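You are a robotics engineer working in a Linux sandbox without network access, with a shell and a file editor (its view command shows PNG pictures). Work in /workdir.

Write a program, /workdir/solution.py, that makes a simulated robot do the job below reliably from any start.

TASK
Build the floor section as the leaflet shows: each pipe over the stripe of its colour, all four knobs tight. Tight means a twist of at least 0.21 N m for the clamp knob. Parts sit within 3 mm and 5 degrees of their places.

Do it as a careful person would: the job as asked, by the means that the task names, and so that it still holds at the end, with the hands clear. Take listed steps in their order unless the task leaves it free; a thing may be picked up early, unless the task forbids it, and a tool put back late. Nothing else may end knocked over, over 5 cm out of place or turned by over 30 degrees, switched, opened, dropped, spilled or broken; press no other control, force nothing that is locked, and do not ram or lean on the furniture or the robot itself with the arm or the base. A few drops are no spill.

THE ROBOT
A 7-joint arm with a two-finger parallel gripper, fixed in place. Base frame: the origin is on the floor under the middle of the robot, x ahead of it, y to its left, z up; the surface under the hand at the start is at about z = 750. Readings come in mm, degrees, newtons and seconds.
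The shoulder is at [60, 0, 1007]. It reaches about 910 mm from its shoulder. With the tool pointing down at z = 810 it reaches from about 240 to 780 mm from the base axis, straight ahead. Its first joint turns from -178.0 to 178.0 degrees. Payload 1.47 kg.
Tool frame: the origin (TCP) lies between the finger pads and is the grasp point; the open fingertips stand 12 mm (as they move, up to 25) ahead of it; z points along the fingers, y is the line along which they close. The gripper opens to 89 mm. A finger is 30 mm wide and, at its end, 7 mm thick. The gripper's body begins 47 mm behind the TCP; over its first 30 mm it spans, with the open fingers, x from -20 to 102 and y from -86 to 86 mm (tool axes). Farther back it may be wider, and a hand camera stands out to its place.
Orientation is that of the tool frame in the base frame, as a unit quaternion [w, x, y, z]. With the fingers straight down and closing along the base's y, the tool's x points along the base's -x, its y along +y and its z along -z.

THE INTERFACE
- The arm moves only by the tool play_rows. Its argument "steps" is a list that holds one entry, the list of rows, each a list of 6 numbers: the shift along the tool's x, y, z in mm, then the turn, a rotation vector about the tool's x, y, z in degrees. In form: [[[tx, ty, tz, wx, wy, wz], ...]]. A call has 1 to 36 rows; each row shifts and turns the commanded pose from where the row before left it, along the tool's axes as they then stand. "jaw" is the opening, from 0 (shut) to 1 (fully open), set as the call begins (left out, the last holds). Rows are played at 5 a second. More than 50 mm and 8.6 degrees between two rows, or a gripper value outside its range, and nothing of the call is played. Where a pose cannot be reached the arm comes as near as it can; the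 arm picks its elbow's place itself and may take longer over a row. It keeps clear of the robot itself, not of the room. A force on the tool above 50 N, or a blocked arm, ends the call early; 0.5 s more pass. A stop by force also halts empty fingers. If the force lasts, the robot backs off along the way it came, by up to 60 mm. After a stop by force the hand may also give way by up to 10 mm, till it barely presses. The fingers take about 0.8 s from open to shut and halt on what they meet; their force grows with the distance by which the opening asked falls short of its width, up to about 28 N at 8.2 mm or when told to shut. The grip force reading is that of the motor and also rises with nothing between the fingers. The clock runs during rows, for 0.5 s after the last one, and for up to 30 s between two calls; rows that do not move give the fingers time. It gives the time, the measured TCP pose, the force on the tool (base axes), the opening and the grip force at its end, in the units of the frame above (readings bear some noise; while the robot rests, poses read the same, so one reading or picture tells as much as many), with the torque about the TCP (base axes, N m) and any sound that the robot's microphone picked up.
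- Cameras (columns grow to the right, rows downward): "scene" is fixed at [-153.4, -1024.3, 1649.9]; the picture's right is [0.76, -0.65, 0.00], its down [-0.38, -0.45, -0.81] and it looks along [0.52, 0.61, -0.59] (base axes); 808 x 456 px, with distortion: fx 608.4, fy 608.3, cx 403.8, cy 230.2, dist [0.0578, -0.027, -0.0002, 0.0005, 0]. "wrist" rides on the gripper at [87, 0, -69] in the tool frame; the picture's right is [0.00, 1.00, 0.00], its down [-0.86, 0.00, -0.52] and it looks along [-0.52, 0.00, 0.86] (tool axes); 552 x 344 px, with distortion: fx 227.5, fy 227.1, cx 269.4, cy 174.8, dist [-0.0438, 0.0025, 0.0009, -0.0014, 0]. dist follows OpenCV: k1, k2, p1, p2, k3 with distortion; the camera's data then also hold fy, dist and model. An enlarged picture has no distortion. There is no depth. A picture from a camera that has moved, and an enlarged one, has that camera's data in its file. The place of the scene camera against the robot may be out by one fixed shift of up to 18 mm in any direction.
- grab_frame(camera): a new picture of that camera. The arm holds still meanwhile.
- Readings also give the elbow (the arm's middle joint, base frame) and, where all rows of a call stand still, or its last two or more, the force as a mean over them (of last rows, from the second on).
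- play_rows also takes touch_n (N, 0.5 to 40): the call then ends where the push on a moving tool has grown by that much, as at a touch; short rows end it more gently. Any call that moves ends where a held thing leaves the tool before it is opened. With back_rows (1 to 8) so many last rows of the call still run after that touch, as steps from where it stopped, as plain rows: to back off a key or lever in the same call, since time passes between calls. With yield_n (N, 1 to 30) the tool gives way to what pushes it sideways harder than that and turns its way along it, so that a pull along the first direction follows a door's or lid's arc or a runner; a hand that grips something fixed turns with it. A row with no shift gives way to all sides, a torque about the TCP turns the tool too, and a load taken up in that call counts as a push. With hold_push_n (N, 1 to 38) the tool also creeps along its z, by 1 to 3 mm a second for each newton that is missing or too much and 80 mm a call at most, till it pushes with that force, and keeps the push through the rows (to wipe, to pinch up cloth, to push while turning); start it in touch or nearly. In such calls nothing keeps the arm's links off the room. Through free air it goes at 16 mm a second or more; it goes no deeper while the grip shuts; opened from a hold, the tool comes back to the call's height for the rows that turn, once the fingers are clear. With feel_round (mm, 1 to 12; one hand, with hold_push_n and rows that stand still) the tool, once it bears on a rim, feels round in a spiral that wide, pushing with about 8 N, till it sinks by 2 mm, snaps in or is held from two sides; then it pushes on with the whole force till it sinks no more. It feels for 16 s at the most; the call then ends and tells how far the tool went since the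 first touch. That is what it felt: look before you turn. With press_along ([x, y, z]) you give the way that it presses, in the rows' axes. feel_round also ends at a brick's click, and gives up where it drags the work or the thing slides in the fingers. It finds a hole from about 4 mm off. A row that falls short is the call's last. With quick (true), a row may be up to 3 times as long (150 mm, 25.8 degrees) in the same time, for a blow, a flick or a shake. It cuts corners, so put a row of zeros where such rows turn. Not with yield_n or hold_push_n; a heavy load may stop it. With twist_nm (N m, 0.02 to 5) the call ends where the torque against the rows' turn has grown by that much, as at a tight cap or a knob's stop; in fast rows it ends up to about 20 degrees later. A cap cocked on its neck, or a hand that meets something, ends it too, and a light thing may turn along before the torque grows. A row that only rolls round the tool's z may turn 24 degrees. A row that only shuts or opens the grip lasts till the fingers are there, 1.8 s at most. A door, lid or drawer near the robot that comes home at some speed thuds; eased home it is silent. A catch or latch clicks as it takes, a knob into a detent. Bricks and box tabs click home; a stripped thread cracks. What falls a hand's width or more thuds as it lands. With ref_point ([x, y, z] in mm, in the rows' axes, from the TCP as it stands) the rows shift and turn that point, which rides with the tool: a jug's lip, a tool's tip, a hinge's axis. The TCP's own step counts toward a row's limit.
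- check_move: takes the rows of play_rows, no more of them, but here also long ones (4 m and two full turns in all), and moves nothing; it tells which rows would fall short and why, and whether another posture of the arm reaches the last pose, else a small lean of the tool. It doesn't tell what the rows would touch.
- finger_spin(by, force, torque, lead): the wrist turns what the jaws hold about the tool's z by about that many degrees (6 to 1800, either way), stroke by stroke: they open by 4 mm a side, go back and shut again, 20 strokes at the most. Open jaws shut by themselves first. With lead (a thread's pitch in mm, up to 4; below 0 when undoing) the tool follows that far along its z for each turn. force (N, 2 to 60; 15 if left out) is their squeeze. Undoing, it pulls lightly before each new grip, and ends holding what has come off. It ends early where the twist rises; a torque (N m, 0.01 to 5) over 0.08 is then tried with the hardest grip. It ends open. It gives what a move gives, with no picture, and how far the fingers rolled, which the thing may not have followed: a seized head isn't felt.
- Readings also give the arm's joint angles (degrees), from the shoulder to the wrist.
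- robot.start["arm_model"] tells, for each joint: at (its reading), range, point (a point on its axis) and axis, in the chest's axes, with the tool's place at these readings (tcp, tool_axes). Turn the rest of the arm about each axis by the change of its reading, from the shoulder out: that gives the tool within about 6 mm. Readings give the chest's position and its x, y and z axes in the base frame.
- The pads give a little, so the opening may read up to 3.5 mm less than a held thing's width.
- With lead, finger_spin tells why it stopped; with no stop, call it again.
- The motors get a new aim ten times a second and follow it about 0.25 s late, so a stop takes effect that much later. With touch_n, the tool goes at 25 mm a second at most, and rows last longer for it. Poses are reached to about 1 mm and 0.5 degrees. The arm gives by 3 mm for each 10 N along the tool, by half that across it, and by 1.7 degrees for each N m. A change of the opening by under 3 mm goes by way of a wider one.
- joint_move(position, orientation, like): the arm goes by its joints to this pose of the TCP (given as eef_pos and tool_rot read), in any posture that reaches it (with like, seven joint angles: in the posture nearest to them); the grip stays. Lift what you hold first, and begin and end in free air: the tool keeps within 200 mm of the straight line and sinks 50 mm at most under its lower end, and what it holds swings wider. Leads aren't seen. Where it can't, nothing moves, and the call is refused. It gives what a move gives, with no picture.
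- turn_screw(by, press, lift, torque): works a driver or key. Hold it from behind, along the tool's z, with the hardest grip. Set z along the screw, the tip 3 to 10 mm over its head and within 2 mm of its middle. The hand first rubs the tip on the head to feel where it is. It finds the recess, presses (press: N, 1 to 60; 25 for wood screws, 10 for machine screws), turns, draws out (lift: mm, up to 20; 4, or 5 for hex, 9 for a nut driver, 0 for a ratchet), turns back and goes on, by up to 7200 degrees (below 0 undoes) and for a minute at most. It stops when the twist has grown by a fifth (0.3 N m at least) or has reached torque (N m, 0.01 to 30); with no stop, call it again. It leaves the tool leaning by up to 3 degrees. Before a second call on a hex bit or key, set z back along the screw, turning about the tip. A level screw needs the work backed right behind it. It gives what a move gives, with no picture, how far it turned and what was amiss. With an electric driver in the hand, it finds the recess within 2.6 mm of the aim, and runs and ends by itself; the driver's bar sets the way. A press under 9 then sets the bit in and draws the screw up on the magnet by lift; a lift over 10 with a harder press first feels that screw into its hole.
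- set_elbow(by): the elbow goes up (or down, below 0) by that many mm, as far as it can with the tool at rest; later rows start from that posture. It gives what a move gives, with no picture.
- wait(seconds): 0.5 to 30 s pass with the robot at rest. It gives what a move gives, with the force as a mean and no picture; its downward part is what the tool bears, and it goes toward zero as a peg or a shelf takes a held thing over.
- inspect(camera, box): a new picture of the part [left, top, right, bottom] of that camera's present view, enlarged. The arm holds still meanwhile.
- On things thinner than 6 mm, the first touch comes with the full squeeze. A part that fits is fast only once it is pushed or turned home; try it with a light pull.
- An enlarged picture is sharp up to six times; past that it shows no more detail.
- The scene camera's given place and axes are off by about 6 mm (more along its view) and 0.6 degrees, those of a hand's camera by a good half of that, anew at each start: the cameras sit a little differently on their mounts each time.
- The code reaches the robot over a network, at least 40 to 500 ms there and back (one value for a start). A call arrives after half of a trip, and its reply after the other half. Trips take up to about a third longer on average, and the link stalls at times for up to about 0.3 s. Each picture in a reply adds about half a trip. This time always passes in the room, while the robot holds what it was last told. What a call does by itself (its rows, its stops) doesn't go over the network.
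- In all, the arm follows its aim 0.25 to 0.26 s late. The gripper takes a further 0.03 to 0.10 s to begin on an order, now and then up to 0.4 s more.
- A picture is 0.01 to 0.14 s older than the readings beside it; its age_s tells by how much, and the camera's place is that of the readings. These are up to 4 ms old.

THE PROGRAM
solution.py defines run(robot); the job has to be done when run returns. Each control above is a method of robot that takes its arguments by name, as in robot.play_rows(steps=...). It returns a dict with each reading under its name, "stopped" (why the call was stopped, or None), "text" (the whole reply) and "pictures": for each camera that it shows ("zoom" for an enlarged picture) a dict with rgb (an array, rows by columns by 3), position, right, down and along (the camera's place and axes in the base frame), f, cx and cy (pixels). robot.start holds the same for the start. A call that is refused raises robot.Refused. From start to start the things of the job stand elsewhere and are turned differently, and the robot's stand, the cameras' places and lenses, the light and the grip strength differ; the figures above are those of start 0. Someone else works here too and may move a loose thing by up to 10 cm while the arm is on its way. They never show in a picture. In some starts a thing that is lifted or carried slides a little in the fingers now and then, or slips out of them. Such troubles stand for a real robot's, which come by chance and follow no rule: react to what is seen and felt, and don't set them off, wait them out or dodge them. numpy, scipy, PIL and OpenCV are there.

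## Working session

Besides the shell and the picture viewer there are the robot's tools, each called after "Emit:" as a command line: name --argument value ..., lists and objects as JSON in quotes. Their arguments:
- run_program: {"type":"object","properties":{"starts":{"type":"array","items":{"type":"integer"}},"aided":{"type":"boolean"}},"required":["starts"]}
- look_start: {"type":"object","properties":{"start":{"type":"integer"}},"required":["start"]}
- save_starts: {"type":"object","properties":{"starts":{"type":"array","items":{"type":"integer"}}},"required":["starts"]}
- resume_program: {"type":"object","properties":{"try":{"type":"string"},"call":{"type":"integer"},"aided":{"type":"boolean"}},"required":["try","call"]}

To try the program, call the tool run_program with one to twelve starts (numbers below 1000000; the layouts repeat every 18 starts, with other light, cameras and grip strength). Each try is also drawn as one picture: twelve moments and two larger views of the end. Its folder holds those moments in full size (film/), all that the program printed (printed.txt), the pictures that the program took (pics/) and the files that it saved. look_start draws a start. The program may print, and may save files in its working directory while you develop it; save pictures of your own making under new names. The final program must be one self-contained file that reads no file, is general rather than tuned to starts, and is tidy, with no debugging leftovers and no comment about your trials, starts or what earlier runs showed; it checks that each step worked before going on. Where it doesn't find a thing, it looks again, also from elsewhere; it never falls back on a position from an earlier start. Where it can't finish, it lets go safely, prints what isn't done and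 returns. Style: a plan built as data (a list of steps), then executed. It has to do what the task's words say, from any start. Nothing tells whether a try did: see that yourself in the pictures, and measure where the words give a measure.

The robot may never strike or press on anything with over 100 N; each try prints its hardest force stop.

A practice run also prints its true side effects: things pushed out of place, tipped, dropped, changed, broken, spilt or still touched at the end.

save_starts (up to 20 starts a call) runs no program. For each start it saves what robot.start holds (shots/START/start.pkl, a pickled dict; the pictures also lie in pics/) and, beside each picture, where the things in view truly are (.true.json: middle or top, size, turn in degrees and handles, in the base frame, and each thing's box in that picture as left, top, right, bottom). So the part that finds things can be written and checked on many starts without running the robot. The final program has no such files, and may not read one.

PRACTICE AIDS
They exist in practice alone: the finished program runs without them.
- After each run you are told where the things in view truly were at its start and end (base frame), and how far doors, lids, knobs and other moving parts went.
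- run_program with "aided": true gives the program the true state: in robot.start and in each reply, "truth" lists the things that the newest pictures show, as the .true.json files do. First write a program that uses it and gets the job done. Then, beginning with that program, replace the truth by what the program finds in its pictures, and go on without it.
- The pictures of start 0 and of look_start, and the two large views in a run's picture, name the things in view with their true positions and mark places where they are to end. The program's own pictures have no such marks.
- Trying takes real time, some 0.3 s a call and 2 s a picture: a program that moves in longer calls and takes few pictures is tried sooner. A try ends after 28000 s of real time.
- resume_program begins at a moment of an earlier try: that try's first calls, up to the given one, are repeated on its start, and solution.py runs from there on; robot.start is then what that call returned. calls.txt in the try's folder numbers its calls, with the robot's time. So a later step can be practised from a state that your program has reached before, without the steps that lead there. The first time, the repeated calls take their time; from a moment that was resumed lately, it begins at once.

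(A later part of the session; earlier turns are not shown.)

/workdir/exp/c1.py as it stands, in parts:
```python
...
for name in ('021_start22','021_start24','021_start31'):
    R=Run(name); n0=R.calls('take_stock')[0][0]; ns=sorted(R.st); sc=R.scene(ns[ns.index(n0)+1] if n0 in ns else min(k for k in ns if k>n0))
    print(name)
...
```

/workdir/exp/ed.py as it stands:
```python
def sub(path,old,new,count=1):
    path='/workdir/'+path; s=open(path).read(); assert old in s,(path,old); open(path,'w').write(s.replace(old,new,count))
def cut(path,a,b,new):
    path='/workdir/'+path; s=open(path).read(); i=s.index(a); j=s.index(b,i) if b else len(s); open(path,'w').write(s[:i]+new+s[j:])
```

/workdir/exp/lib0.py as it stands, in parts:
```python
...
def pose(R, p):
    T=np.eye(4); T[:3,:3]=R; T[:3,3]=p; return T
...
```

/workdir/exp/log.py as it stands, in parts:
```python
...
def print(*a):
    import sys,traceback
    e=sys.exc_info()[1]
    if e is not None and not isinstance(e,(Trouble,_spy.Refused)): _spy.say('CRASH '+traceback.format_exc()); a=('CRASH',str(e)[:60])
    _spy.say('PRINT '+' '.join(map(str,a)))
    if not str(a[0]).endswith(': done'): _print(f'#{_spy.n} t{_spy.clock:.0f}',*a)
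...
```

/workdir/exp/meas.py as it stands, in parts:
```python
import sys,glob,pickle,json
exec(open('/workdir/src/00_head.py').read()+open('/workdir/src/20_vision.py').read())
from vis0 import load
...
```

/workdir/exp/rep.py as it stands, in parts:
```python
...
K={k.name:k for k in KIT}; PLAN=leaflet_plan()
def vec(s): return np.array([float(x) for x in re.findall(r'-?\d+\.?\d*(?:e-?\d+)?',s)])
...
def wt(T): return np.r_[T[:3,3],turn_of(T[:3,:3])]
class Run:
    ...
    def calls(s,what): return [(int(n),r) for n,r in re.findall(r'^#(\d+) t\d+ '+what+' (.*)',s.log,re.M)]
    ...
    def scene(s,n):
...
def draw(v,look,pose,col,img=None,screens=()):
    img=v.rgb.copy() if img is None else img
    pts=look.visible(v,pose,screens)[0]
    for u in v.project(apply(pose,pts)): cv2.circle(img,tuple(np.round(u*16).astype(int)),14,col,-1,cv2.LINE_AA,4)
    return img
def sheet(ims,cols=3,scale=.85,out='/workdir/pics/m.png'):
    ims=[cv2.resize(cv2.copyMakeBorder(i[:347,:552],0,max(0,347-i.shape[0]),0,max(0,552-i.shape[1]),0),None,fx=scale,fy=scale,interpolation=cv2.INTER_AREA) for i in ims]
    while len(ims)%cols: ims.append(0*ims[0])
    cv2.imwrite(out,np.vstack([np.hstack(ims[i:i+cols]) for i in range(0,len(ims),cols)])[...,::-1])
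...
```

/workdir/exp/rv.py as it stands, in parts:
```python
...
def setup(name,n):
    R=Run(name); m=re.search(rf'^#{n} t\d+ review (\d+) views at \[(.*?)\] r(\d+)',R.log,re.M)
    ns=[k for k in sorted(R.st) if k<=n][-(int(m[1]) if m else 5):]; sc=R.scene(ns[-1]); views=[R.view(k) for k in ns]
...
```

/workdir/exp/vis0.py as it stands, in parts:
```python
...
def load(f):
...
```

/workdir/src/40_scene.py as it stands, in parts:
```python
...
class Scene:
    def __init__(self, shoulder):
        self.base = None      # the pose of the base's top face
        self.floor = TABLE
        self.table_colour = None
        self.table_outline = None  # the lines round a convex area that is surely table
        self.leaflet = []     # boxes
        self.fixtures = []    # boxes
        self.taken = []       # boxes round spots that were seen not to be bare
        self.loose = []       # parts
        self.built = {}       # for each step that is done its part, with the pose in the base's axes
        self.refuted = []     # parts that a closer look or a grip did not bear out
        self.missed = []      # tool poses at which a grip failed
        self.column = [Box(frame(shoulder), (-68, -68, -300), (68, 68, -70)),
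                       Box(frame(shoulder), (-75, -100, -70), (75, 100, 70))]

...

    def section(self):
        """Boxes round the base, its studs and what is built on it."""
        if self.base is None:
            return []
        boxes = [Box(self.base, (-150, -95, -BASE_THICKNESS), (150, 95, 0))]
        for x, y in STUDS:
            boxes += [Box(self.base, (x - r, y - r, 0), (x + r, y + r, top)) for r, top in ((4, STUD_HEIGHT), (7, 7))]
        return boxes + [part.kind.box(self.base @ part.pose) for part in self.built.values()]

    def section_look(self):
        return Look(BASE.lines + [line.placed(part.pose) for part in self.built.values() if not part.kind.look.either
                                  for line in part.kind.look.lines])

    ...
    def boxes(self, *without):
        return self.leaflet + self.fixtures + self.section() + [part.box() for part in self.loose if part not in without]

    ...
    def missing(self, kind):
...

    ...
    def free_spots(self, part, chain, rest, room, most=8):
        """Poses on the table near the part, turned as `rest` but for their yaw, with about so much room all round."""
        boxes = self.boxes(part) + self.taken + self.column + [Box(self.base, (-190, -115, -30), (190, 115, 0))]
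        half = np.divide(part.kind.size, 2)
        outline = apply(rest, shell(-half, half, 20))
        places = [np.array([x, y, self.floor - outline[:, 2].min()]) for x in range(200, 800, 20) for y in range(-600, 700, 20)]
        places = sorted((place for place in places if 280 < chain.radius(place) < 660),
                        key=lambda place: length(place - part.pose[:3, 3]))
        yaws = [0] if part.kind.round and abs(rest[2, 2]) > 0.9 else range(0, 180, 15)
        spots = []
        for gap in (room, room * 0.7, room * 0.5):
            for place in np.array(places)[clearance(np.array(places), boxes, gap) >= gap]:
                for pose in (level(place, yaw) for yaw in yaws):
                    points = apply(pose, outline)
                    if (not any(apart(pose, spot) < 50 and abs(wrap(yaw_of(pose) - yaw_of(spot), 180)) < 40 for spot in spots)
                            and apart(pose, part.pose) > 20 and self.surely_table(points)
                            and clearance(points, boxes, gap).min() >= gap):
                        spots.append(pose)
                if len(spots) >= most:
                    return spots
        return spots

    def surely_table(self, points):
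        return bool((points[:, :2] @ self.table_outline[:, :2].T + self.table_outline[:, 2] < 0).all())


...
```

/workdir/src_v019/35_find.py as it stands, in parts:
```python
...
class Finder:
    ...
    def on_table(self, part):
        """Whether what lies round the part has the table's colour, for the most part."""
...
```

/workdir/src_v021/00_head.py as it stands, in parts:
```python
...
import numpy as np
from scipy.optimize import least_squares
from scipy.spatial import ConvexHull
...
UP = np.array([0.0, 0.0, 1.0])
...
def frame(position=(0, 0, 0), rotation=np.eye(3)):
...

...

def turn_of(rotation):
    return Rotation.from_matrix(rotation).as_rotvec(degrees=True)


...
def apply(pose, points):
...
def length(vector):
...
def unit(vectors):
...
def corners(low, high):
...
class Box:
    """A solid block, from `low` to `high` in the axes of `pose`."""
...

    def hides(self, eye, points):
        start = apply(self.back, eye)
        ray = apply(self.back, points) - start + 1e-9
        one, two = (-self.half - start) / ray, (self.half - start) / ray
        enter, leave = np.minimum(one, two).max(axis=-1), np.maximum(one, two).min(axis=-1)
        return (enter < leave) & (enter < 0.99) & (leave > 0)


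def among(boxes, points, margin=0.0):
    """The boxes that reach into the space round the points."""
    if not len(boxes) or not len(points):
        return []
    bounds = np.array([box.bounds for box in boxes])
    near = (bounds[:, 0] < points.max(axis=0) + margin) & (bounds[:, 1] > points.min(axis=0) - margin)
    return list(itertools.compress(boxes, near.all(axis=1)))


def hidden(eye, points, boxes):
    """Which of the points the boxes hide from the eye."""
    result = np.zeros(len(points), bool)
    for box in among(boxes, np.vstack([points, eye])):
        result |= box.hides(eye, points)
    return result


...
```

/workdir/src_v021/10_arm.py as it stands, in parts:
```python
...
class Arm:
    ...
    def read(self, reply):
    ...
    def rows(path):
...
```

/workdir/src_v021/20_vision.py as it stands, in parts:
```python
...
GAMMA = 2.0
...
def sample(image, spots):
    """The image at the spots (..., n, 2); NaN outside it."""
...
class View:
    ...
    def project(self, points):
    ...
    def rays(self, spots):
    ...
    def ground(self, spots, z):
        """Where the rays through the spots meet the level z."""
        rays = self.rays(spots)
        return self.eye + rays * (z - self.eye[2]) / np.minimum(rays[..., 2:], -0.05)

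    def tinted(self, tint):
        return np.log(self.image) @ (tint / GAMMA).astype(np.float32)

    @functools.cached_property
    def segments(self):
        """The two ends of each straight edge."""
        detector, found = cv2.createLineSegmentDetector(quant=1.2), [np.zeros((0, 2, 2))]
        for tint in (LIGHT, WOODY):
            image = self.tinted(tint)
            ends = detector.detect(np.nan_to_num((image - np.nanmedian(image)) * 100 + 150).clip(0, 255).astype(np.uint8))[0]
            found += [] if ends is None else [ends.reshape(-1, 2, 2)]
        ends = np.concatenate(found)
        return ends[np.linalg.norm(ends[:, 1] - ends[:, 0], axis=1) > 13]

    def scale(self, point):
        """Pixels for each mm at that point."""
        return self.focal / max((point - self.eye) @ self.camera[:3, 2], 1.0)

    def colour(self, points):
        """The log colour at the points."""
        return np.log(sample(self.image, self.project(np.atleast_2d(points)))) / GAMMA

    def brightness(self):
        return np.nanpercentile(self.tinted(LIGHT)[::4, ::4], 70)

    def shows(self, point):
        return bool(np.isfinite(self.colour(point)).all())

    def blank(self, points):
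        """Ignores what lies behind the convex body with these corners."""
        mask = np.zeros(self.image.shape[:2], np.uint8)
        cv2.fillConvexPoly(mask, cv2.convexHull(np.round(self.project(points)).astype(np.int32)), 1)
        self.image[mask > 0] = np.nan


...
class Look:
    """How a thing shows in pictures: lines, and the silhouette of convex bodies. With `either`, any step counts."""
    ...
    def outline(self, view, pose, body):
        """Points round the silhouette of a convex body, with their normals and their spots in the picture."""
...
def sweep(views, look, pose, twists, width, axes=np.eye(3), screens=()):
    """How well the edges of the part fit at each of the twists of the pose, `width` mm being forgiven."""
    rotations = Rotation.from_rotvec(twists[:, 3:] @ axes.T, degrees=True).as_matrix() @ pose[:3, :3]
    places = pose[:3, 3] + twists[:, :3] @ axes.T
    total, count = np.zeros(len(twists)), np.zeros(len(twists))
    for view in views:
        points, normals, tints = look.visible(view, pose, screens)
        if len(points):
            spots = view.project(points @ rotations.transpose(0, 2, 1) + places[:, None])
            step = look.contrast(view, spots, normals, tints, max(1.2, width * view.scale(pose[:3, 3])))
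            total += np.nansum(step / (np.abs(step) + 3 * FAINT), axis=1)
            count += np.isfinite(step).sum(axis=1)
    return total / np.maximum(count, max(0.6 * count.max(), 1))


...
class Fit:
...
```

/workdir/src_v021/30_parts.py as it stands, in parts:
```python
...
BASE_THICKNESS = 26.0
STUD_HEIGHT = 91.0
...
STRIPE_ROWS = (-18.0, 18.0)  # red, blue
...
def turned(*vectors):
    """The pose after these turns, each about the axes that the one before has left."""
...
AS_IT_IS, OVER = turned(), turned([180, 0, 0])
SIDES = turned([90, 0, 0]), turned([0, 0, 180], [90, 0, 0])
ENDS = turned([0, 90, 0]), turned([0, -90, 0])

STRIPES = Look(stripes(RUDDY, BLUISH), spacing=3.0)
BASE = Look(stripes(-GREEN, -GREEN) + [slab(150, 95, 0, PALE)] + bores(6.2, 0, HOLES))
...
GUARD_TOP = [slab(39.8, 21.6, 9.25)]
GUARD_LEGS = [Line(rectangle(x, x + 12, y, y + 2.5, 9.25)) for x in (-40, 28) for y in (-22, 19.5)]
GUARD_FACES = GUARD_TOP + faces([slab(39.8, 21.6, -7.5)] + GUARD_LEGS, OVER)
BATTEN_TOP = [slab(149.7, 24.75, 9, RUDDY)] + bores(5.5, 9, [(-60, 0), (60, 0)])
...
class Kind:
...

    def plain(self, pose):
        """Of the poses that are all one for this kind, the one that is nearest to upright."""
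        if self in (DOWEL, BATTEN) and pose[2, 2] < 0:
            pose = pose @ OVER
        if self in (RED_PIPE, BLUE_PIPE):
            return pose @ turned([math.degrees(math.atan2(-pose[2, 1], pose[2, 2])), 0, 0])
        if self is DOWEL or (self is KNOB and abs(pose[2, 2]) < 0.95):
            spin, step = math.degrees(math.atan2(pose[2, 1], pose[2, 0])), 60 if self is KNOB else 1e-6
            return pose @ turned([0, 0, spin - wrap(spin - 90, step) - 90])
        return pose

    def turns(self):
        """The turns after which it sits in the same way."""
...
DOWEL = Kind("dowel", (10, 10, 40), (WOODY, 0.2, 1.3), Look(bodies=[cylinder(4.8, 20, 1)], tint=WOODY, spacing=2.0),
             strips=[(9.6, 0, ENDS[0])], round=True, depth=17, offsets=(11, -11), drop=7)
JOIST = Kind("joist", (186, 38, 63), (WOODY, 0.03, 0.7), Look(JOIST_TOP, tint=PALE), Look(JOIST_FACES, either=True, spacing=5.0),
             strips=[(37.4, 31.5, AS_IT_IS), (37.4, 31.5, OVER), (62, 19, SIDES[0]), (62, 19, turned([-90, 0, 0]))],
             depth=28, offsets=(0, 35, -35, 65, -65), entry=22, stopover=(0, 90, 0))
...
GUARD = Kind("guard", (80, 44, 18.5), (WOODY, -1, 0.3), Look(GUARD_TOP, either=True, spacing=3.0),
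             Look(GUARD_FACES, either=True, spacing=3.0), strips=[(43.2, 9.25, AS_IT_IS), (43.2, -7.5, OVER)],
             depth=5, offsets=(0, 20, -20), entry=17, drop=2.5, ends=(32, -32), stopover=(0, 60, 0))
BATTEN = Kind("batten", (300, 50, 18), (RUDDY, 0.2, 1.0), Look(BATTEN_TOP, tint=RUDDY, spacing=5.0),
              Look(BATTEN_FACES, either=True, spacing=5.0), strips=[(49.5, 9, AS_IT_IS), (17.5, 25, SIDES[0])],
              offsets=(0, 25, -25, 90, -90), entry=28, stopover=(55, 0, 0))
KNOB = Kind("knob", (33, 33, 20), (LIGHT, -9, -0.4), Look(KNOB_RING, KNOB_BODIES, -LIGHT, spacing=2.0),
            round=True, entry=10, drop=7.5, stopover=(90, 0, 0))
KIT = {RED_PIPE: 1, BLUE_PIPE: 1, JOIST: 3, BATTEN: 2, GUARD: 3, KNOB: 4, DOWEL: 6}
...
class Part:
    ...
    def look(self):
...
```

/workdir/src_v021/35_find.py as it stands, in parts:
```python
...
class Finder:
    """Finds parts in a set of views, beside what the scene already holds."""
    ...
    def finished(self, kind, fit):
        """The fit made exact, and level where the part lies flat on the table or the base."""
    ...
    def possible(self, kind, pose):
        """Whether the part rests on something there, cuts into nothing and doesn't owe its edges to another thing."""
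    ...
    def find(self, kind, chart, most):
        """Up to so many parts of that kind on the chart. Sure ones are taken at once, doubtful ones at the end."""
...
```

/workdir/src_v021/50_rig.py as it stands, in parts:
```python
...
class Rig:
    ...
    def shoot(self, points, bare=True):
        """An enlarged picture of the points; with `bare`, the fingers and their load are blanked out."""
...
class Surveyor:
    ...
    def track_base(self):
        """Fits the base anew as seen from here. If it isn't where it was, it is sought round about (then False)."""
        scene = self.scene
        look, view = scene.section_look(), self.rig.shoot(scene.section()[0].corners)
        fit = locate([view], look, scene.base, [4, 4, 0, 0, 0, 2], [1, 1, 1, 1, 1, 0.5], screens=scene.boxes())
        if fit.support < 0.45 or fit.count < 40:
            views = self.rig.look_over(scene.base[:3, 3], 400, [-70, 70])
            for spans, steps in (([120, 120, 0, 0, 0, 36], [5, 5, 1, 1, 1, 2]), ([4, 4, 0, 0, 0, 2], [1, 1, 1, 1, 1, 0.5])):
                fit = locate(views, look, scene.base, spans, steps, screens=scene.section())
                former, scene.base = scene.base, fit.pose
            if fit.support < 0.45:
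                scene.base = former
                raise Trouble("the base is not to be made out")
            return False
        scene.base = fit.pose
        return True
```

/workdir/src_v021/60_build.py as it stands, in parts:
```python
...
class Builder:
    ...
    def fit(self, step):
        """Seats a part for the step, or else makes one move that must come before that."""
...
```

```bash
cd /workdir; cat > exp/mkset.py <<'E'
# builds the set of searches for a lost part: python3 exp/mkset.py 021 022 ... > data/set.pkl
exec(open('/workdir/exp/rv.py').read().split("if __name__=='__main__':\n    ims")[0])
out=[]
for d in sorted(sum([glob.glob(f'/workdir/runs/{a}_*') for a in sys.argv[1:]],[])):
    name=d.split('/')[-1]; R=Run(name); ks=sorted(R.st); seen=[]
    takes=[0]+[n for n,_ in R.calls('take') ]+[10**6]
    for n,r in R.calls('review'):
        m=re.match(r'(\d+) views at \[(.*?)\] r(\d+)',r); nv=int(m[1]); c=vec(m[2]); rad=float(m[3])
        if nv>5 or n not in R.st or n<takes[1]: continue
        sc=R.scene(n); a=max(t for t in takes if t<=n); b=min(t for t in takes if t>n)
        T={}
        for k in sorted((k for k in ks if a+8<k<b-3),key=lambda k:-abs(k-n)):
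            for t in R.st[k]['truth'] or []: T[t['name']+str(np.round(np.array(t['centre'])/8))]=t
        known=sc.loose+[Part(p.kind,sc.base@p.pose) for p in sc.built.values()]
        for kind in KIT:
            if sc.missing(kind)<=0: continue
            ts=[t for t in T.values() if t['name'].endswith(kind.name) and not any(p.kind is kind and length(p.pose[:3,3]-t['centre'])<9 for p in known)]
            ts=[t for t in ts if (np.abs(np.array(t['centre'][:2])-c)<rad).all()]
            t=ts[-1] if ts else None
            key=(kind.name,t and tuple(np.round(np.array(t['centre'])/8)),rad>200, bool(t) and length(np.array(t['centre'][:2])-c)<60)
            if seen.count(key)>=(1 if t else 2): continue
            seen.append(key); out.append((name,n,kind.name,t and (t['centre'],t['tilt'],t['yaw'])))
pickle.dump(out,open('/workdir/data/set.pkl','wb'))
import collections; print(len(out),collections.Counter((k,bool(t)) for _,_,k,t in out))
E
python3 exp/mkset.py 021; python3 -c "
import pickle
for o in pickle.load(open('/workdir/data/set.pkl','rb')):
    if o[2]=='knob': print(o,end=' ')"; grep -c review runs/019_*/log.txt | tr '\n' ' '; grep -m3 -E "review|search" runs/019_start22/log.txt | cut -c1-200
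```

```text
144 Counter({('dowel', True): 43, ('guard', True): 21, ('dowel', False): 14, ('joist', True): 12, ('knob', False): 12, ('blue pipe', True): 11, ('red pipe', True): 7, ('joist', False): 5, ('guard', False): 5, ('blue pipe', False): 5, ('red pipe', False): 4, ('batten', True): 3, ('batten', False): 2})
('021_start20', 571, 'knob', None) ('021_start21', 229, 'knob', None) ('021_start22', 588, 'knob', None) ('021_start22', 598, 'knob', None) ('021_start22', 608, 'knob', None) ('021_start22', 631, 'knob', None) ('021_start27', 90, 'knob', None) ('021_start27', 102, 'knob', None) ('021_start31', 867, 'knob', None) ('021_start31', 877, 'knob', None) ('021_start31', 1537, 'knob', None) ('021_start31', 1559, 'knob', None) runs/019_start18/log.txt:0 runs/019_start19/log.txt:0 runs/019_start21/log.txt:0 runs/019_start22/log.txt:0 runs/019_start23/log.txt:0 runs/019_start24/log.txt:0 runs/019_start26/log.txt:0 runs/019_start27/log.txt:0 runs/019_start28/log.txt:0 runs/019_start30/log.txt:0 runs/019_start31/log.txt:0 runs/019_start34/log.txt:0 #153 t246 search dowel [236.7 520.8 770.3] 0 1.00 | dowel [221.9 557.9 770.3] 0 1.00 | dowel [396.9 241.3 755.3] -8 0.99L
#177 t289 search dowel [221.9 557.9 770.3] 0 1.00
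#199 t332 search dowel [397.1 241.5 755.3] -8 1.00L | dowel [271.8  42.2 755.3] 90 0.67L | dowel [271.7 128.5 755.3] 90 0.67L
```

```bash
cd /workdir; cat > exp/ev.py <<'E'
from scipy.ndimage import gaussian_filter, maximum_filter
def block(low, high): return corners(low, high)
GUARD_BODIES=[corners((-40,-22,6.75),(40,22,9.25))]+[corners((x,y,-9.25),(x+12,y+2.5,6.75)) for x in (-40,28) for y in (-22,19.5)]
def bodies(kind):
    half=np.divide(kind.size,2)
    return GUARD_BODIES if kind is GUARD else kind.look.bodies or [corners(-half,half)]
@functools.cache
def skin(kind,count=120):
    hulls=[ConvexHull(body) for body in bodies(kind)]
    triangles=np.concatenate([hull.points[hull.simplices] for hull in hulls]); normals=np.concatenate([hull.equations[:,:3] for hull in hulls])
    areas=np.linalg.norm(np.cross(triangles[:,1]-triangles[:,0],triangles[:,2]-triangles[:,0]),axis=1)/2
    random=np.random.default_rng(0); chosen=random.choice(len(areas),30*count,p=areas/areas.sum())
    points=(random.dirichlet([1,1,1],len(chosen))[...,None]*triangles[chosen]).sum(axis=1)
    order=np.argsort(points[:,np.argmax(kind.size)]+1000*np.abs(normals[chosen]).argmax(axis=1))[15::30]
    return points[order],normals[chosen][order]*areas.sum()/count/2

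class Palette:
    SHAPE=(18,96,96)
    def __init__(self,samples):
        self.shares={}
        for material,colours in samples.items():
            colours=np.concatenate(colours); bins=self.bins(colours[np.isfinite(colours[:,0])])
            counts=np.bincount(bins,minlength=math.prod(self.SHAPE)).reshape(self.SHAPE)/max(len(bins),1)
            self.shares[material]=(0.75*gaussian_filter(counts,(1,.9,.9))+0.25*gaussian_filter(counts,(3,1.6,1.6))).ravel()
    def bins(self,colours):
        colours=np.nan_to_num(colours)
        places=np.concatenate([colours.mean(axis=-1,keepdims=True)*5.5-13.5,np.arcsinh(2*np.diff(colours))*25+54],axis=-1)
        return np.ravel_multi_index(np.moveaxis(places.astype(int),-1,0),self.SHAPE,mode='clip')

def things(sc,*without):
    found=[('leaflet',b) for b in sc.leaflet]+[('fixture',b) for b in sc.fixtures]
    sec=sc.section(); found+=[('base',sec[0])]+[('stud',b) for b in sec[1:9]]
    found+=[(f'stripe{y}',Box(sc.base,(-100,y-6,-1),(100,y+6,0.5))) for y in STRIPE_ROWS]
    found+=[(p.kind,p.kind.box(sc.base@p.pose)) for p in sc.built.values()]+[(p.kind,p.box()) for p in sc.loose if p not in without]
    return found
def learn(views,sc):
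    samples=collections.defaultdict(list); T=things(sc); random=np.random.default_rng(0)
    cells=np.array([(x,y,sc.floor) for x in range(100,900,8) for y in range(-750,850,8)]); inside=(cells[:,:2]@sc.table_outline[:,:2].T+sc.table_outline[:,2]<0).all(axis=1)
    for view in views:
        for material,box in T:
            points=apply(box.pose,random.uniform(-0.7,0.7,(200,3))*box.half)
            if view.shows(box.pose[:3,3]) or material=='leaflet':
                samples[material].append(view.colour(points)[~hidden(view.eye,points,[o for m,o in T if o is not box and m!=material or (o is not box and m in KIT)])])
        colours=view.colour(cells); seen=np.isfinite(colours[:,0]); seen[seen]=~hidden(view.eye,cells[seen],[Box(b.pose,-b.half-3,b.half+3) for m,b in T])
        samples['table'].append(colours[seen&inside]); samples['beyond'].append(colours[seen&~inside])
    return Palette(samples)

def entry(box,eye,rays,margin=0.0):
    start,ray=apply(box.back,eye),rays@box.pose[:3,:3]+1e-9
    one,two=(-box.half-margin-start)/ray,(box.half+margin-start)/ray
    enter,leave=np.minimum(one,two).max(axis=-1),np.maximum(one,two).min(axis=-1)
    return np.where((enter<leave)&(leave>0),enter,np.inf)
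def evidence(view,sc,T,palette,kind):
    colours=np.log(view.image[::2,::2])/GAMMA; bins=palette.bins(colours)
    spots=np.stack(np.meshgrid(*(2*np.arange(n) for n in bins.shape[::-1])),axis=-1); rays=view.rays(spots); ground=view.ground(spots,sc.floor)
    depth=np.linalg.norm(ground-view.eye,axis=-1); known=np.zeros(bins.shape); bare=np.ones(bins.shape,bool); blind=~np.isfinite(colours[...,0])
    for material,box in T:
        to=box.pose[:3,3]-view.eye; radius=length(box.half)+3
        near=rays@to>math.sqrt(to@to-radius**2) if length(to)>radius else np.ones(bins.shape,bool)
        if not near.any(): continue
        some=rays[near]; hit=np.isfinite(entry(box,view.eye,some,2))
        known[near]=np.maximum(known[near],hit*palette.shares[material][bins[near]])
        inner=entry(box,view.eye,some,-2)
        depth[near]=np.minimum(depth[near],inner)
        if material in ('base',JOIST,BATTEN): bare[near]&=np.isinf(inner)
        if material=='leaflet': blind[near]|=hit
    outside=(ground[...,:2]@sc.table_outline[:,:2].T+sc.table_outline[:,2]>0).any(axis=-1)
    known=np.maximum(known,bare*np.maximum(palette.shares['table'][bins],outside*palette.shares['beyond'][bins]))
    odds=np.log((palette.shares[kind][bins]+1e-5)/(known+1e-4))
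    sign=np.sign(odds)*np.clip((np.abs(odds)-0.7)/2,0,1)*~blind
    return np.dstack([cv2.GaussianBlur(sign,(0,0),0.8),np.where(blind,np.minimum(depth,0 if 0 else depth)*np.isfinite(colours[...,0]),depth)]).astype(np.float32)

def votes(view,ev,points):
    got=sample(ev,view.project(points)/2); seen=np.linalg.norm(points-view.eye,axis=-1)<got[...,1]+2
    return np.where(seen,got[...,0],0),seen
def coverage(views,EV,kind,rotations,places):
    points,faces=skin(kind); world=(points@rotations.transpose(0,2,1)+places[:,None]).astype(np.float32); total=area=0
    for view in views:
        weight=np.abs((unit(view.eye-places)[:,None]@rotations)[:,0]@faces.T); vote,seen=votes(view,EV[view],world)
        total=total+(weight*vote).sum(axis=1); area=area+(weight*seen).sum(axis=1)
    return total,area
def seeds(views,EV,sc,kind,chart,most=3):
    step=4 if max(kind.size)<100 else 6
    grid=np.stack(np.meshgrid(np.arange(chart.low[0],chart.high[0],step),np.arange(chart.low[1],chart.high[1],step),sc.floor+np.arange(3,135,step),indexing='ij'),axis=-1).astype(np.float32)
    total=count=0
    for view in views:
        vote,seen=votes(view,EV[view],grid); total=total+vote; count=count+seen
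    volume=total/(count+1.5); smooth=gaussian_filter(np.maximum(volume,0)**2,np.sort(kind.size)[1]/3/step); out=[]
    for _ in range(most):
        cell=np.unravel_index(smooth.argmax(),smooth.shape)
        if smooth[cell]<0.01: break
        d=np.linalg.norm((grid-grid[cell])*[1,1,0.6],axis=-1); near=d<0.4*max(kind.size)+5
        pts=grid[near]; w=np.maximum(volume[near],0)**4
        out.append((grid[cell].astype(float),smooth[cell],pts,w/w.sum())); smooth[d<0.6*max(kind.size)+10]=0
    return out
RESTS=Rotation.from_rotvec([[0,0,0],[180,0,0],[90,0,0],[-90,0,0],[0,90,0],[0,-90,0]],degrees=True)
def climb(views,EV,sc,kind,pts,w,keep=36):
    random=np.random.default_rng(0); n=3000; size=max(kind.size)
    lean=random.normal(0,22,(n,3))*[1,1,0]*(random.random((n,1))<0.5)
    rot=(Rotation.from_rotvec(lean,degrees=True)*Rotation.from_rotvec(random.uniform(0,360,(n,1))*UP,degrees=True)*RESTS[random.integers(0,6 if size<200 else 4,n)]).as_matrix()
    places=pts[random.choice(len(pts),n,p=w)]-(rot@(0.7*skin(kind)[0][random.integers(0,120,n)])[...,None])[...,0]
    def lifted(rot,places):
        low=(rot[:,2]@skin(kind)[0].T).min(axis=1)+places[:,2]-sc.floor
        return places-np.minimum(low,0)[:,None]*UP
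    places=lifted(rot,places); score=coverage(views,EV,kind,rot,places)[0]
    lever=np.sqrt((np.square(kind.size).sum()-np.square(kind.size)))/3
    for stride,keep in zip(np.geomspace(6+size/30,0.7,24),np.geomspace(60,8,24).astype(int)):
        top=np.argsort(-score)[:keep]; rot,places,score=rot[top],places[top],score[top]; m=720//keep
        steps=random.normal(0,stride,(keep,m,6))*(random.random((keep,m,6))<0.45)
        r2=(rot[:,None]@Rotation.from_rotvec((steps[...,3:]/lever).reshape(-1,3)).as_matrix().reshape(keep,m,3,3)).reshape(-1,3,3)
        p2=lifted(r2,(places[:,None]+(rot[:,None]@steps[...,:3,None])[...,0]).reshape(-1,3))
        s2=coverage(views,EV,kind,r2,p2)[0].reshape(keep,m); best=np.arange(keep)*m+s2.argmax(axis=1); up=s2.max(axis=1)>score
        rot[up],places[up],score[up]=r2[best][up],p2[best][up],s2.max(axis=1)[up]
    return [frame(places[i],rot[i]) for i in np.argsort(-score)]
E
cat > exp/e1.py <<'E'
exec(open('/workdir/exp/rv.py').read().split("if __name__=='__main__':\n    ims")[0]); exec(open('/workdir/exp/ev.py').read())
import os
@functools.cache
def pal(name):
    f=f'/workdir/data/pal_{name}.pkl'; R=Run(name); n0=R.calls('take_stock')[0][0]; sc=R.scene(min(k for k in R.st if k>n0))
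    if os.path.exists(f):
        P=Palette({}); P.shares={K.get(k,k):v for k,v in pickle.load(open(f,'rb')).items()}; return P
    P=learn([R.view(k,err=R.st[n0]['err']) for k in sorted(R.st) if k<=n0],sc); pickle.dump({getattr(k,'name',k):v.astype(np.float32) for k,v in P.shares.items()},open(f,'wb')); return P
def tilt(P): return math.degrees(math.acos(np.clip(P[2,2],-1,1)))
if __name__=='__main__':
    ims=[]
    for a in sys.argv[1:]:
        name,n,kind=a.split(':'); name=name.replace('_','_start'); kind=next(k for k in KIT if k.name.startswith(kind)); t=time.time()
        R,sc,views,chart=setup(name,int(n)); P=pal(name); T=things(sc); t1=time.time()
        EV={v:evidence(v,sc,T,P,kind) for v in views}; t2=time.time()
        S=seeds(views,EV,sc,kind,chart); t3=time.time(); best=None
        for c,val,pts,w in S:
            pose=climb(views,EV,sc,kind,pts,w)[0]; tot,area=coverage(views,EV,kind,pose[None,:3,:3],pose[None,:3,3])
            print('  ',a,c,'%.3f'%val,wt(pose)[:3],'t%.0f'%tilt(pose),'cov %.0f fill %.2f'%(tot[0],tot[0]/area[0]))
            if best is None or tot>best[0]: best=tot,pose
        print('time %.1f %.1f %.1f %.1f'%(t1-t,t2-t1,t3-t2,time.time()-t3))
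        for v in (views[0],views[2]):
            im=v.rgb.copy()
            if best: draw(v,Look(bodies=bodies(kind)),best[1],(0,255,0),im)
            ims+=[im,cv2.resize(np.dstack([(EV[v][...,0]*127+128).astype(np.uint8)]*3),None,fx=2,fy=2)]
    sheet(ims,4,.6)
E
OMP_NUM_THREADS=1 python3 exp/e1.py 021_18:147:dowel 021_32:215:dowel 021_27:459:guard 021_22:301:red 021_31:337:joist 021_22:588:knob
```

```text
   021_18:147:dowel [517.9 267.9 813. ] 0.584 [521.2 267.7 809.4] t109 cov 1908 fill 0.96
   021_18:147:dowel [529.9 267.9 753. ] 0.349 [521.1 268.  808.5] t109 cov 1907 fill 0.96
   021_18:147:dowel [497.9 275.9 769. ] 0.246 [521.3 267.7 809.3] t109 cov 1908 fill 0.96
time 0.9 0.2 0.2 2.0
   021_32:215:dowel [463.8 182.6 849.1] 0.173 [463.1 184.5 834.6] t179 cov 292 fill 0.29
   021_32:215:dowel [527.8  94.6 777.1] 0.109 [518.5  95.6 771.4] t143 cov 351 fill 0.30
time 0.9 0.2 0.2 1.5
   021_27:459:guard [209.6 -15.4 833.3] 0.015 [229.1 -26.9 865.1] t72 cov 463 fill 0.87
   021_27:459:guard [265.6  -7.4 881.3] 0.012 [246.4 -12.8 883.7] t104 cov 409 fill 0.70
time 0.9 0.4 0.2 1.6
   021_22:301:red [251.1 -95.1 771.2] 0.335 [239.2 -82.7 768.4] t134 cov 15450 fill 0.67
time 1.0 0.2 0.1 0.8
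   021_31:337:joist [607.1 361.2 837.1] 0.258 [601.2 359.4 843.3] t91 cov 22683 fill 0.74
time 0.8 0.1 0.0 0.7
   021_22:588:knob [323.2 331.5 753.2] 0.251 [323.4 329.8 760.1] t179 cov 4924 fill 0.79
   021_22:588:knob [147.2  87.5 753.2] 0.050 [157.9 149.7 772.4] t164 cov 1245 fill 0.34
   021_22:588:knob [155.2 179.5 753.2] 0.048 [168.4 195.7 781. ] t130 cov 1468 fill 0.33
time 0.1 0.2 0.2 2.1
```

View /workdir/pics/m.png

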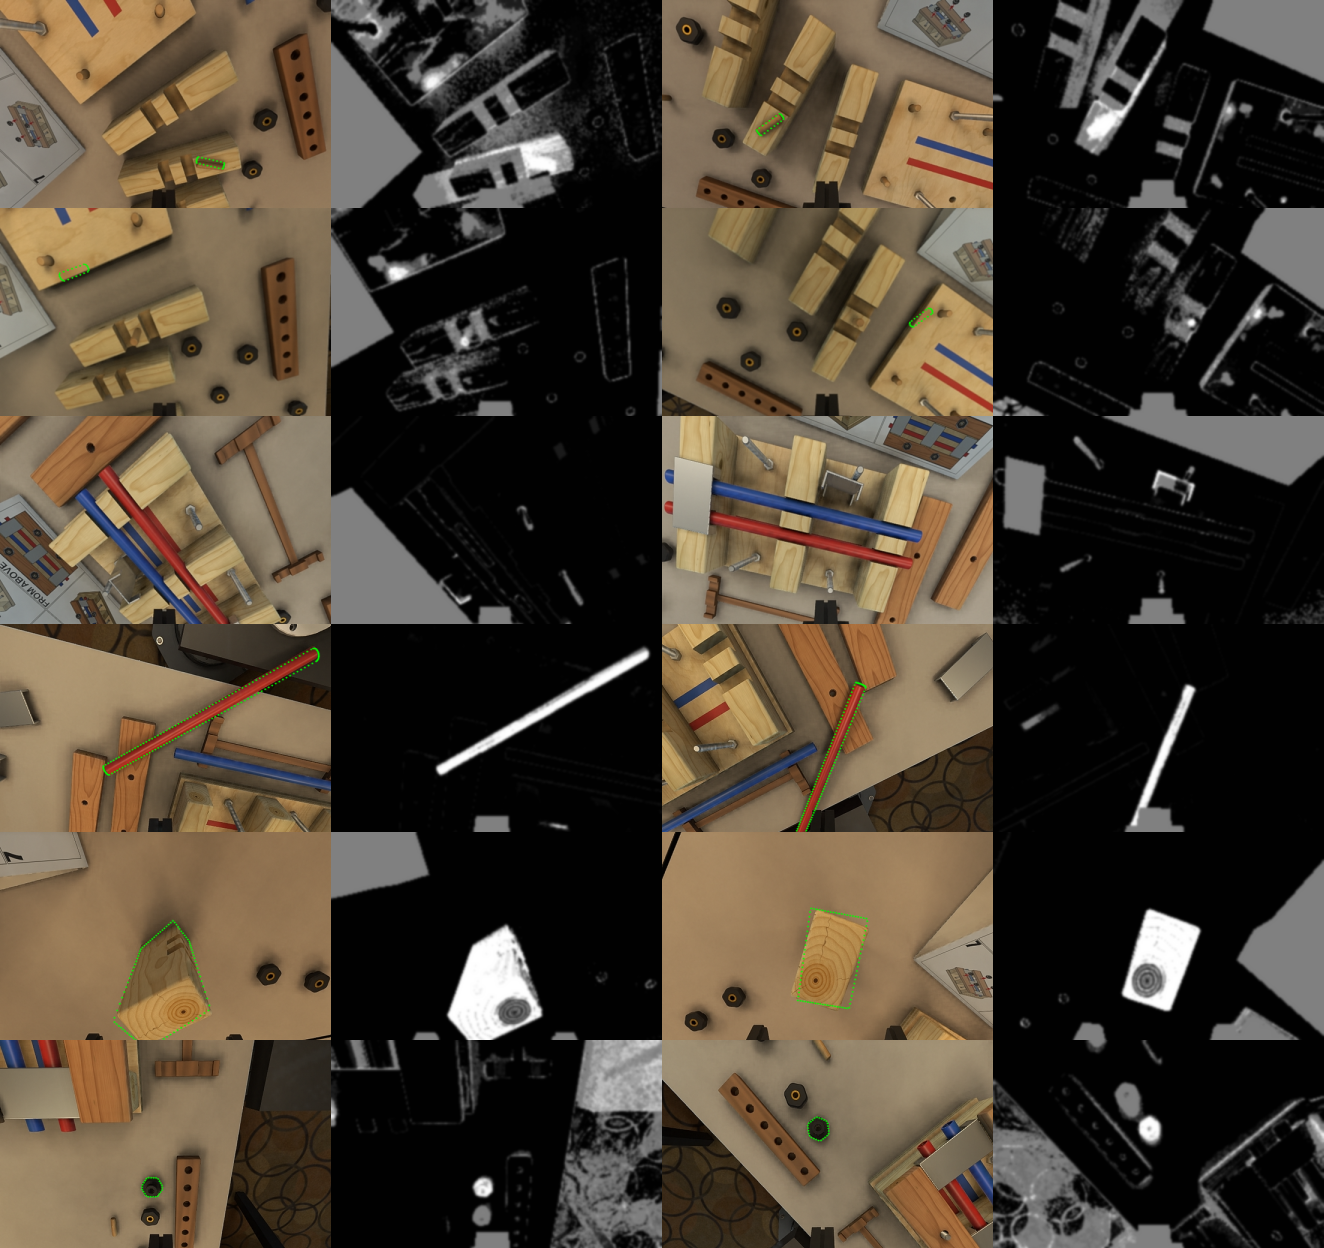

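```bash
cd /workdir; cat > src/33_colour.py <<'E'

# ----------------------------------------------------------------------------- telling things by their colours

class Palette:
    """The colours that each material showed in the survey, as histograms over brightness and two hues."""
    SHAPE = (18, 96, 96)

    def __init__(self, views, scene):
        things, samples, random = scene.things(), collections.defaultdict(list), np.random.default_rng(0)
        cells = np.array([(x, y, scene.floor) for x in range(100, 900, 8) for y in range(-750, 850, 8)])
        for view in views:
            for material, box in things:
                if view.shows(box.pose[:3, 3]):
                    points = apply(box.pose, random.uniform(-0.7, 0.7, (200, 3)) * box.half)
                    others = [other for _, other in things if other is not box]
                    samples[material].append(view.colour(points)[~hidden(view.eye, points, others)])
            bare = cells[np.isfinite(view.colour(cells)[:, 0])]
            bare = bare[~hidden(view.eye, bare, [Box(box.pose, -box.half - 3, box.half + 3) for _, box in things])]
            for material, chosen in (("table", scene.on_table(bare)), ("beyond", ~scene.on_table(bare))):
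                samples[material] += [view.colour(bare[chosen])] if chosen.any() else []
        self.shares = collections.defaultdict(lambda: np.zeros(math.prod(self.SHAPE)))
        for material, colours in samples.items():
            colours = np.concatenate(colours)
            bins = self.bins(colours[np.isfinite(colours[:, 0])])
            counts = np.bincount(bins, minlength=math.prod(self.SHAPE)).reshape(self.SHAPE) / max(len(bins), 1)
            self.shares[material] = (0.75 * gaussian_filter(counts, 1) + 0.25 * gaussian_filter(counts, (3, 1.6, 1.6))).ravel()

    def bins(self, colours):
        colours = np.nan_to_num(colours)
        light, hues = colours.mean(axis=-1, keepdims=True) * 5.5 - 13.5, np.arcsinh(2 * np.diff(colours)) * 25 + 54
        return np.ravel_multi_index(np.moveaxis(np.concatenate([light, hues], axis=-1).astype(int), -1, 0), self.SHAPE, mode="clip")


class Evidence:
    """What the colours in the views say for (1) or against (-1) a part of one kind, beside the things that are known."""

    def __init__(self, views, scene, kind, *without):
        self.scene, self.kind, self.things = scene, kind, scene.things(*without)
        self.points, self.faces = kind.skin
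        self.maps = {view: self.mapped(view) for view in views}

    def mapped(self, view):
        """For every second pixel, its vote and how far its ray gets before it meets a known thing."""
        scene, shares, colours = self.scene, self.scene.palette.shares, np.log(view.image[::2, ::2]) / GAMMA
        bins, blank = scene.palette.bins(colours), np.isnan(colours[..., 0])
        spots = np.stack(np.meshgrid(*(2 * np.arange(count) for count in bins.shape[::-1])), axis=-1)
        rays, ground = view.rays(spots), view.ground(spots, scene.floor)
        depth = np.linalg.norm(ground - view.eye, axis=-1) * ~blank
        known, bare, telling = np.zeros(bins.shape), ~blank, ~blank
        for material, box in self.things:
            way, radius = box.pose[:3, 3] - view.eye, length(box.half) + 4
            near = rays @ way > (math.sqrt(way @ way - radius ** 2) if length(way) > radius else -math.inf)
            outer, inner = (box.entry(view.eye, rays[near], margin) for margin in (2, -2))
            known[near] = np.maximum(known[near], np.isfinite(outer) * shares[material][bins[near]])
            depth[near] = np.minimum(depth[near], inner)
            bare[near] &= np.isinf(inner) | (material not in ("base", JOIST, BATTEN))
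            telling[near] &= np.isinf(outer) | (material != "leaflet")
        known = np.maximum(known, bare * np.maximum(shares["table"][bins], ~scene.on_table(ground) * shares["beyond"][bins]))
        odds = np.log((shares[self.kind][bins] + 1e-5) / (known + 1e-4))
        votes = np.sign(odds) * np.clip((np.abs(odds) - 0.7) / 2, 0, 1) * telling
        return np.dstack([cv2.GaussianBlur(votes, (0, 0), 0.8), depth]).astype(np.float32)

    def votes(self, view, points):
        """The votes on the points, and which of them the view shows."""
        found = sample(self.maps[view], view.project(points) / 2)
        seen = np.linalg.norm(points - view.eye, axis=-1) < found[..., 1] + 2
        return np.where(seen, found[..., 0], 0), seen

    def cover(self, views, rotations, places):
        """For each pose, the sum of the votes over the part's silhouettes, and their area."""
        points, total, area = (self.points @ rotations.transpose(0, 2, 1) + places[:, None]).astype(np.float32), 0, 0
        for view in views:
            weights = np.abs((unit(view.eye - places)[:, None] @ rotations)[:, 0] @ self.faces.T)
            votes, seen = self.votes(view, points)
            total, area = total + (weights * votes).sum(axis=1), area + (weights * seen).sum(axis=1)
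        return total, area

    def fill(self, views, pose):
        """The mean vote on the part at that pose; it counts for less where little of it is seen."""
        total, area = self.cover(views, pose[None, :3, :3], pose[None, :3, 3])
        return float(np.sum(total) / (np.sum(area) + 0.1 * np.linalg.norm(self.faces, axis=1).sum()))

    def patches(self, chart, most):
        """Clouds of points in space on which the views agree, the clearest first."""
        _, width, size = sorted(self.kind.size)
        step = 4 if size < 100 else 6
        lines = [np.arange(a, b, step) for a, b in zip([*chart.low, self.scene.floor + 3], [*chart.high, self.scene.floor + 135])]
        grid, total, count = np.stack(np.meshgrid(*lines), axis=-1).astype(np.float32), 0, 0
        for view in self.maps:
            votes, seen = self.votes(view, grid)
            total, count = total + votes, count + seen
        volume = np.maximum(total / (count + 1.5), 0) ** 2
        smooth, random = gaussian_filter(volume, width / 3 / step), np.random.default_rng(0)
        for _ in range(most):
            peak = np.unravel_index(smooth.argmax(), smooth.shape)
            if smooth[peak] < 0.01:
                return
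            distance = np.linalg.norm((grid - grid[peak]) * [1, 1, 0.6], axis=-1)
            weights = volume[distance < 0.4 * size + 5] ** 2
            yield random.choice(grid[distance < 0.4 * size + 5], 3000, p=weights / weights.sum()).astype(float)
            smooth[distance < 0.6 * size + 10] = 0

    def climb(self, views, cloud):
        """The poses that cover the most votes: many are tried through the cloud, and the best are improved step by step."""
        random, count, size = np.random.default_rng(0), len(cloud), np.array(self.kind.size)
        rests = np.array([rest[:3, :3] for rest in RESTS[:6 if size.max() < 200 else 4]])
        leans = random.normal(0, 22, (count, 3)) * [1, 1, 0] * (random.random((count, 1)) < 0.5)
        rotations = turns(leans) @ turns(random.uniform(0, 360, (count, 1)) * UP) @ random.choice(rests, count)
        places = cloud - (rotations @ random.choice(0.7 * self.points, count)[..., None])[..., 0]
        rotations, places = rotations[:, None], places[:, None]
        degrees = np.degrees(3 / np.sqrt(size @ size - size ** 2))  # that move its outside by about 1 mm
        for stride, kept in zip(np.geomspace(6 + size.max() / 30, 0.6, 25), np.geomspace(60, 8, 25).astype(int)):
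            places[..., 2] -= np.minimum((rotations[..., 2, :] @ self.points.T).min(axis=-1) + places[..., 2] - self.scene.floor, 0)
            scores = self.cover(views, rotations.reshape(-1, 3, 3), places.reshape(-1, 3))[0].reshape(places.shape[:2])
            lines = np.argsort(-scores.max(axis=1))[:kept]
            rotations, places = (values[lines, scores.argmax(axis=1)[lines]][:, None] for values in (rotations, places))
            steps = random.normal(0, stride, (kept, 720 // kept, 6)) * (random.random((kept, 720 // kept, 6)) < 0.45)
            steps[:, 0] = 0
            rotations, places = rotations @ turns(steps[..., 3:] * degrees), places + (rotations @ steps[..., :3, None])[..., 0]
        return list(map(frame, places[:, 0], rotations[:, 0]))
E
python3 - <<'E'
exec(open('exp/ed.py').read())
sub('src/00_head.py',"from scipy.optimize","from scipy.ndimage import gaussian_filter\nfrom scipy.optimize")
sub('src/00_head.py','''def turn_of(rotation):''','''def turns(vectors):
    """The same for an array of vectors."""
    return Rotation.from_rotvec(vectors.reshape(-1, 3), degrees=True).as_matrix().reshape(vectors.shape + (3,))


def turn_of(rotation):''')
cut('src/00_head.py','    def hides(self, eye, points):','def among(','''    def entry(self, eye, rays, margin=0.0):
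        """After how many of its lengths each ray from the eye enters the box; infinite where it misses."""
        start, half = apply(self.back, eye), np.maximum(self.half + margin, 0)
        one, two = ((side * half - start) / (rays @ self.pose[:3, :3] + 1e-9) for side in (-1, 1))
        enter, leave = np.minimum(one, two).max(axis=-1), np.maximum(one, two).min(axis=-1)
        return np.where((enter < leave) & (leave > 0), enter, np.inf)


''')
sub('src/00_head.py',"result |= box.hides(eye, points)","result |= box.entry(eye, points - eye) < 0.99")
sub('src/20_vision.py',"rotations = Rotation.from_rotvec(twists[:, 3:] @ axes.T, degrees=True).as_matrix() @ pose[:3, :3]","rotations = turns(twists[:, 3:] @ axes.T) @ pose[:3, :3]")
sub('src/30_parts.py',"ENDS = turned([0, 90, 0]), turned([0, -90, 0])\n","ENDS = turned([0, 90, 0]), turned([0, -90, 0])\nRESTS = AS_IT_IS, OVER, *SIDES, *ENDS\n")
sub('src/30_parts.py',"GUARD_FACES = GUARD_TOP","""GUARD_BODIES = [corners((-40, -22, 6.75), (40, 22, 9.25))] + [corners((x, y, -9.25), (x + 12, y + 2.5, 6.75))
                                                              for x in (-40, 28) for y in (-22, 19.5)]
GUARD_FACES = GUARD_TOP""")
sub('src/30_parts.py','''    def plain(self, pose):''','''    @functools.cached_property
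    def bodies(self):
        """The convex pieces that it is made of, the main one first."""
        half = np.divide(self.size, 2)
        return GUARD_BODIES if self is GUARD else self.look.bodies or [corners(-half, half)]

    @functools.cached_property
    def skin(self):
        """Points spread evenly over its faces, and their normals, each as long as half the area that it stands for."""
        hulls, random, count = [ConvexHull(body) for body in self.bodies], np.random.default_rng(0), 120
        triangles = np.concatenate([hull.points[hull.simplices] for hull in hulls])
        areas = np.linalg.norm(np.cross(triangles[:, 1] - triangles[:, 0], triangles[:, 2] - triangles[:, 0]), axis=1) / 2
        chosen = random.choice(len(areas), 30 * count, p=areas / areas.sum())
        points = (random.dirichlet([1, 1, 1], len(chosen))[..., None] * triangles[chosen]).sum(axis=1)
        normals = np.concatenate([hull.equations[:, :3] for hull in hulls])[chosen]
        order = np.lexsort([points[:, np.argmax(self.size)], np.abs(normals).argmax(axis=1)])[15::30]
        return points[order], normals[order] * areas.sum() / count / 2

    def twins(self, pose):
        """The pose, and those in which the part has much the same outline."""
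        flip = frame([0, 0, np.ptp(self.bodies[0][:, 2]) + 2 * self.bodies[0][:, 2].min()]) @ OVER
        spins = [AS_IT_IS, turned([0, 0, 30])] if self is KNOB else [AS_IT_IS]
        return [pose @ side @ spin for side in ([AS_IT_IS, flip] if self in (JOIST, GUARD, KNOB) else [AS_IT_IS]) for spin in spins]

    def plain(self, pose):''')
cut('src/40_scene.py','    def section(self):','    def section_look','''    def base_box(self):
        return Box(self.base, (-150, -95, -BASE_THICKNESS), (150, 95, 0))

    def things(self, *without):
        """All that is known to stand on the table, as pairs of a material and a box."""
        found = [("leaflet", box) for box in self.leaflet] + [("fixture", box) for box in self.fixtures]
        found += [(part.kind, part.box()) for part in self.loose if part not in without]
        return found + self.section_things()

    def section_things(self):
        found = [("base", self.base_box())] + [(y, Box(self.base, (-100, y - 6, -1), (100, y + 6, 0.1))) for y in STRIPE_ROWS]
        found += [("stud", Box(self.base, (x - r, y - r, 0), (x + r, y + r, top)))
                  for x, y in STUDS for r, top in ((4, STUD_HEIGHT), (7, 7))]
        return found + [(part.kind, part.kind.box(self.base @ part.pose)) for part in self.built.values()]

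    def section(self):
        """Boxes round the base, its studs and what is built on it."""
        return [box for _, box in self.section_things()]

''')
sub('src/40_scene.py',"return self.leaflet + self.fixtures + self.section() + [part.box() for part in self.loose if part not in without]","return [box for _, box in self.things(*without)]")
cut('src/40_scene.py','    def surely_table','# -----','''    def on_table(self, points):
        """Which of the points are surely over the table."""
        return (points[..., :2] @ self.table_outline[:, :2].T + self.table_outline[:, 2] < 0).all(axis=-1)


''')
sub('src/40_scene.py',"self.surely_table(points)","self.on_table(points).all()")
sub('src/40_scene.py',"        self.table_colour = None\n","        self.table_colour = None\n        self.palette = None\n")
sub('src/50_rig.py',"self.rig.shoot(scene.section()[0].corners)","self.rig.shoot(scene.base_box().corners)")
E
cat > exp/e2.py <<'E'
exec(open('/workdir/exp/rv.py').read().split("if __name__=='__main__':\n    ims")[0])
import os
@functools.cache
def pal(name):
    f=f'/workdir/data/pal_{name}.pkl'
    if os.path.exists(f):
        P=Palette.__new__(Palette); P.shares=collections.defaultdict(lambda:np.zeros(math.prod(P.SHAPE)),{K.get(k,k):v for k,v in pickle.load(open(f,'rb')).items()}); return P
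    R=Run(name); n0=R.calls('take_stock')[0][0]; sc=R.scene(min(k for k in R.st if k>n0))
    P=Palette([R.view(k,err=R.st[n0]['err']) for k in sorted(R.st) if k<=n0],sc); pickle.dump({getattr(k,'name',k):v.astype(np.float32) for k,v in P.shares.items()},open(f,'wb')); return P
def tilt(P): return math.degrees(math.acos(np.clip(P[2,2],-1,1)))
_setup=setup
def setup(name,n):
    out=_setup(name,n); out[1].palette=pal(name); return out
def right(kind,P,t):
    if not t: return False
    d=length(P[:3,3]-t[0]); dt=abs(tilt(P)-t[1])
    if kind in (DOWEL,BATTEN): dt=min(dt,abs(180-tilt(P)-t[1]))
    return d<(5 if kind is not DOWEL else 4) and (dt<14 or 'pipe' in kind.name)
E
cat > exp/e3.py <<'E'
exec(open('/workdir/exp/e2.py').read())
S=pickle.load(open('/workdir/data/set.pkl','rb')); part=int(sys.argv[1]); out=[]
for name,n,k,t in S[part::2]:
    kind=K[k]; R,sc,views,chart=setup(name,n); t0=time.time()
    if sc.missing(JOIST) and kind is not JOIST and 0: continue
    F=Finder(views,sc); ev=Evidence(views,sc,kind); rows=[]
    for cloud in ev.patches(chart,3):
        near=F.near(cloud.mean(axis=0),5); poses=ev.climb(near,cloud); kept=[]
        for p in poses:
            if not any(length(p[:3,3]-q[:3,3])<3 and np.abs((p[:3,:3]*q[:3,:3]).sum(axis=0))[np.argmax(kind.size) if kind is not KNOB else 2]>.98 for q in kept): kept.append(p)
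        for p in kept[:3]:
            for q in kind.twins(p):
                f=F.finished(kind,Fit(q,0,0)); rows.append(('B',f.pose,f.support,f.count,ev.fill(near,f.pose),F.possible(kind,f.pose),right(kind,f.pose,t)))
    t1=time.time()
    for p in Finder(views,sc).find(kind,chart,1): rows.append(('A',p.pose,p.fit.support,p.fit.count,ev.fill(F.near(p.pose[:3,3],5),p.pose),True,right(kind,p.pose,t)))
    out.append((name,n,k,t,rows,t1-t0,time.time()-t1))
pickle.dump(out,open(f'/workdir/data/res{part}.pkl','wb'))
E
rm -f data/pal_*; python3 -c "
exec(open('/workdir/exp/e2.py').read())
for d in glob.glob('runs/021_*'): pal(d.split('/')[1])"; export OMP_NUM_THREADS=1; (timeout 570 python3 -W ignore exp/e3.py 0 & timeout 570 python3 -W ignore exp/e3.py 1; wait); ls -la data/res*
```

```text
-rw-r--r-- 1 agent agent 99967 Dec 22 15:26 data/res0.pkl
-rw-r--r-- 1 agent agent 83107 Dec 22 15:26 data/res1.pkl
```

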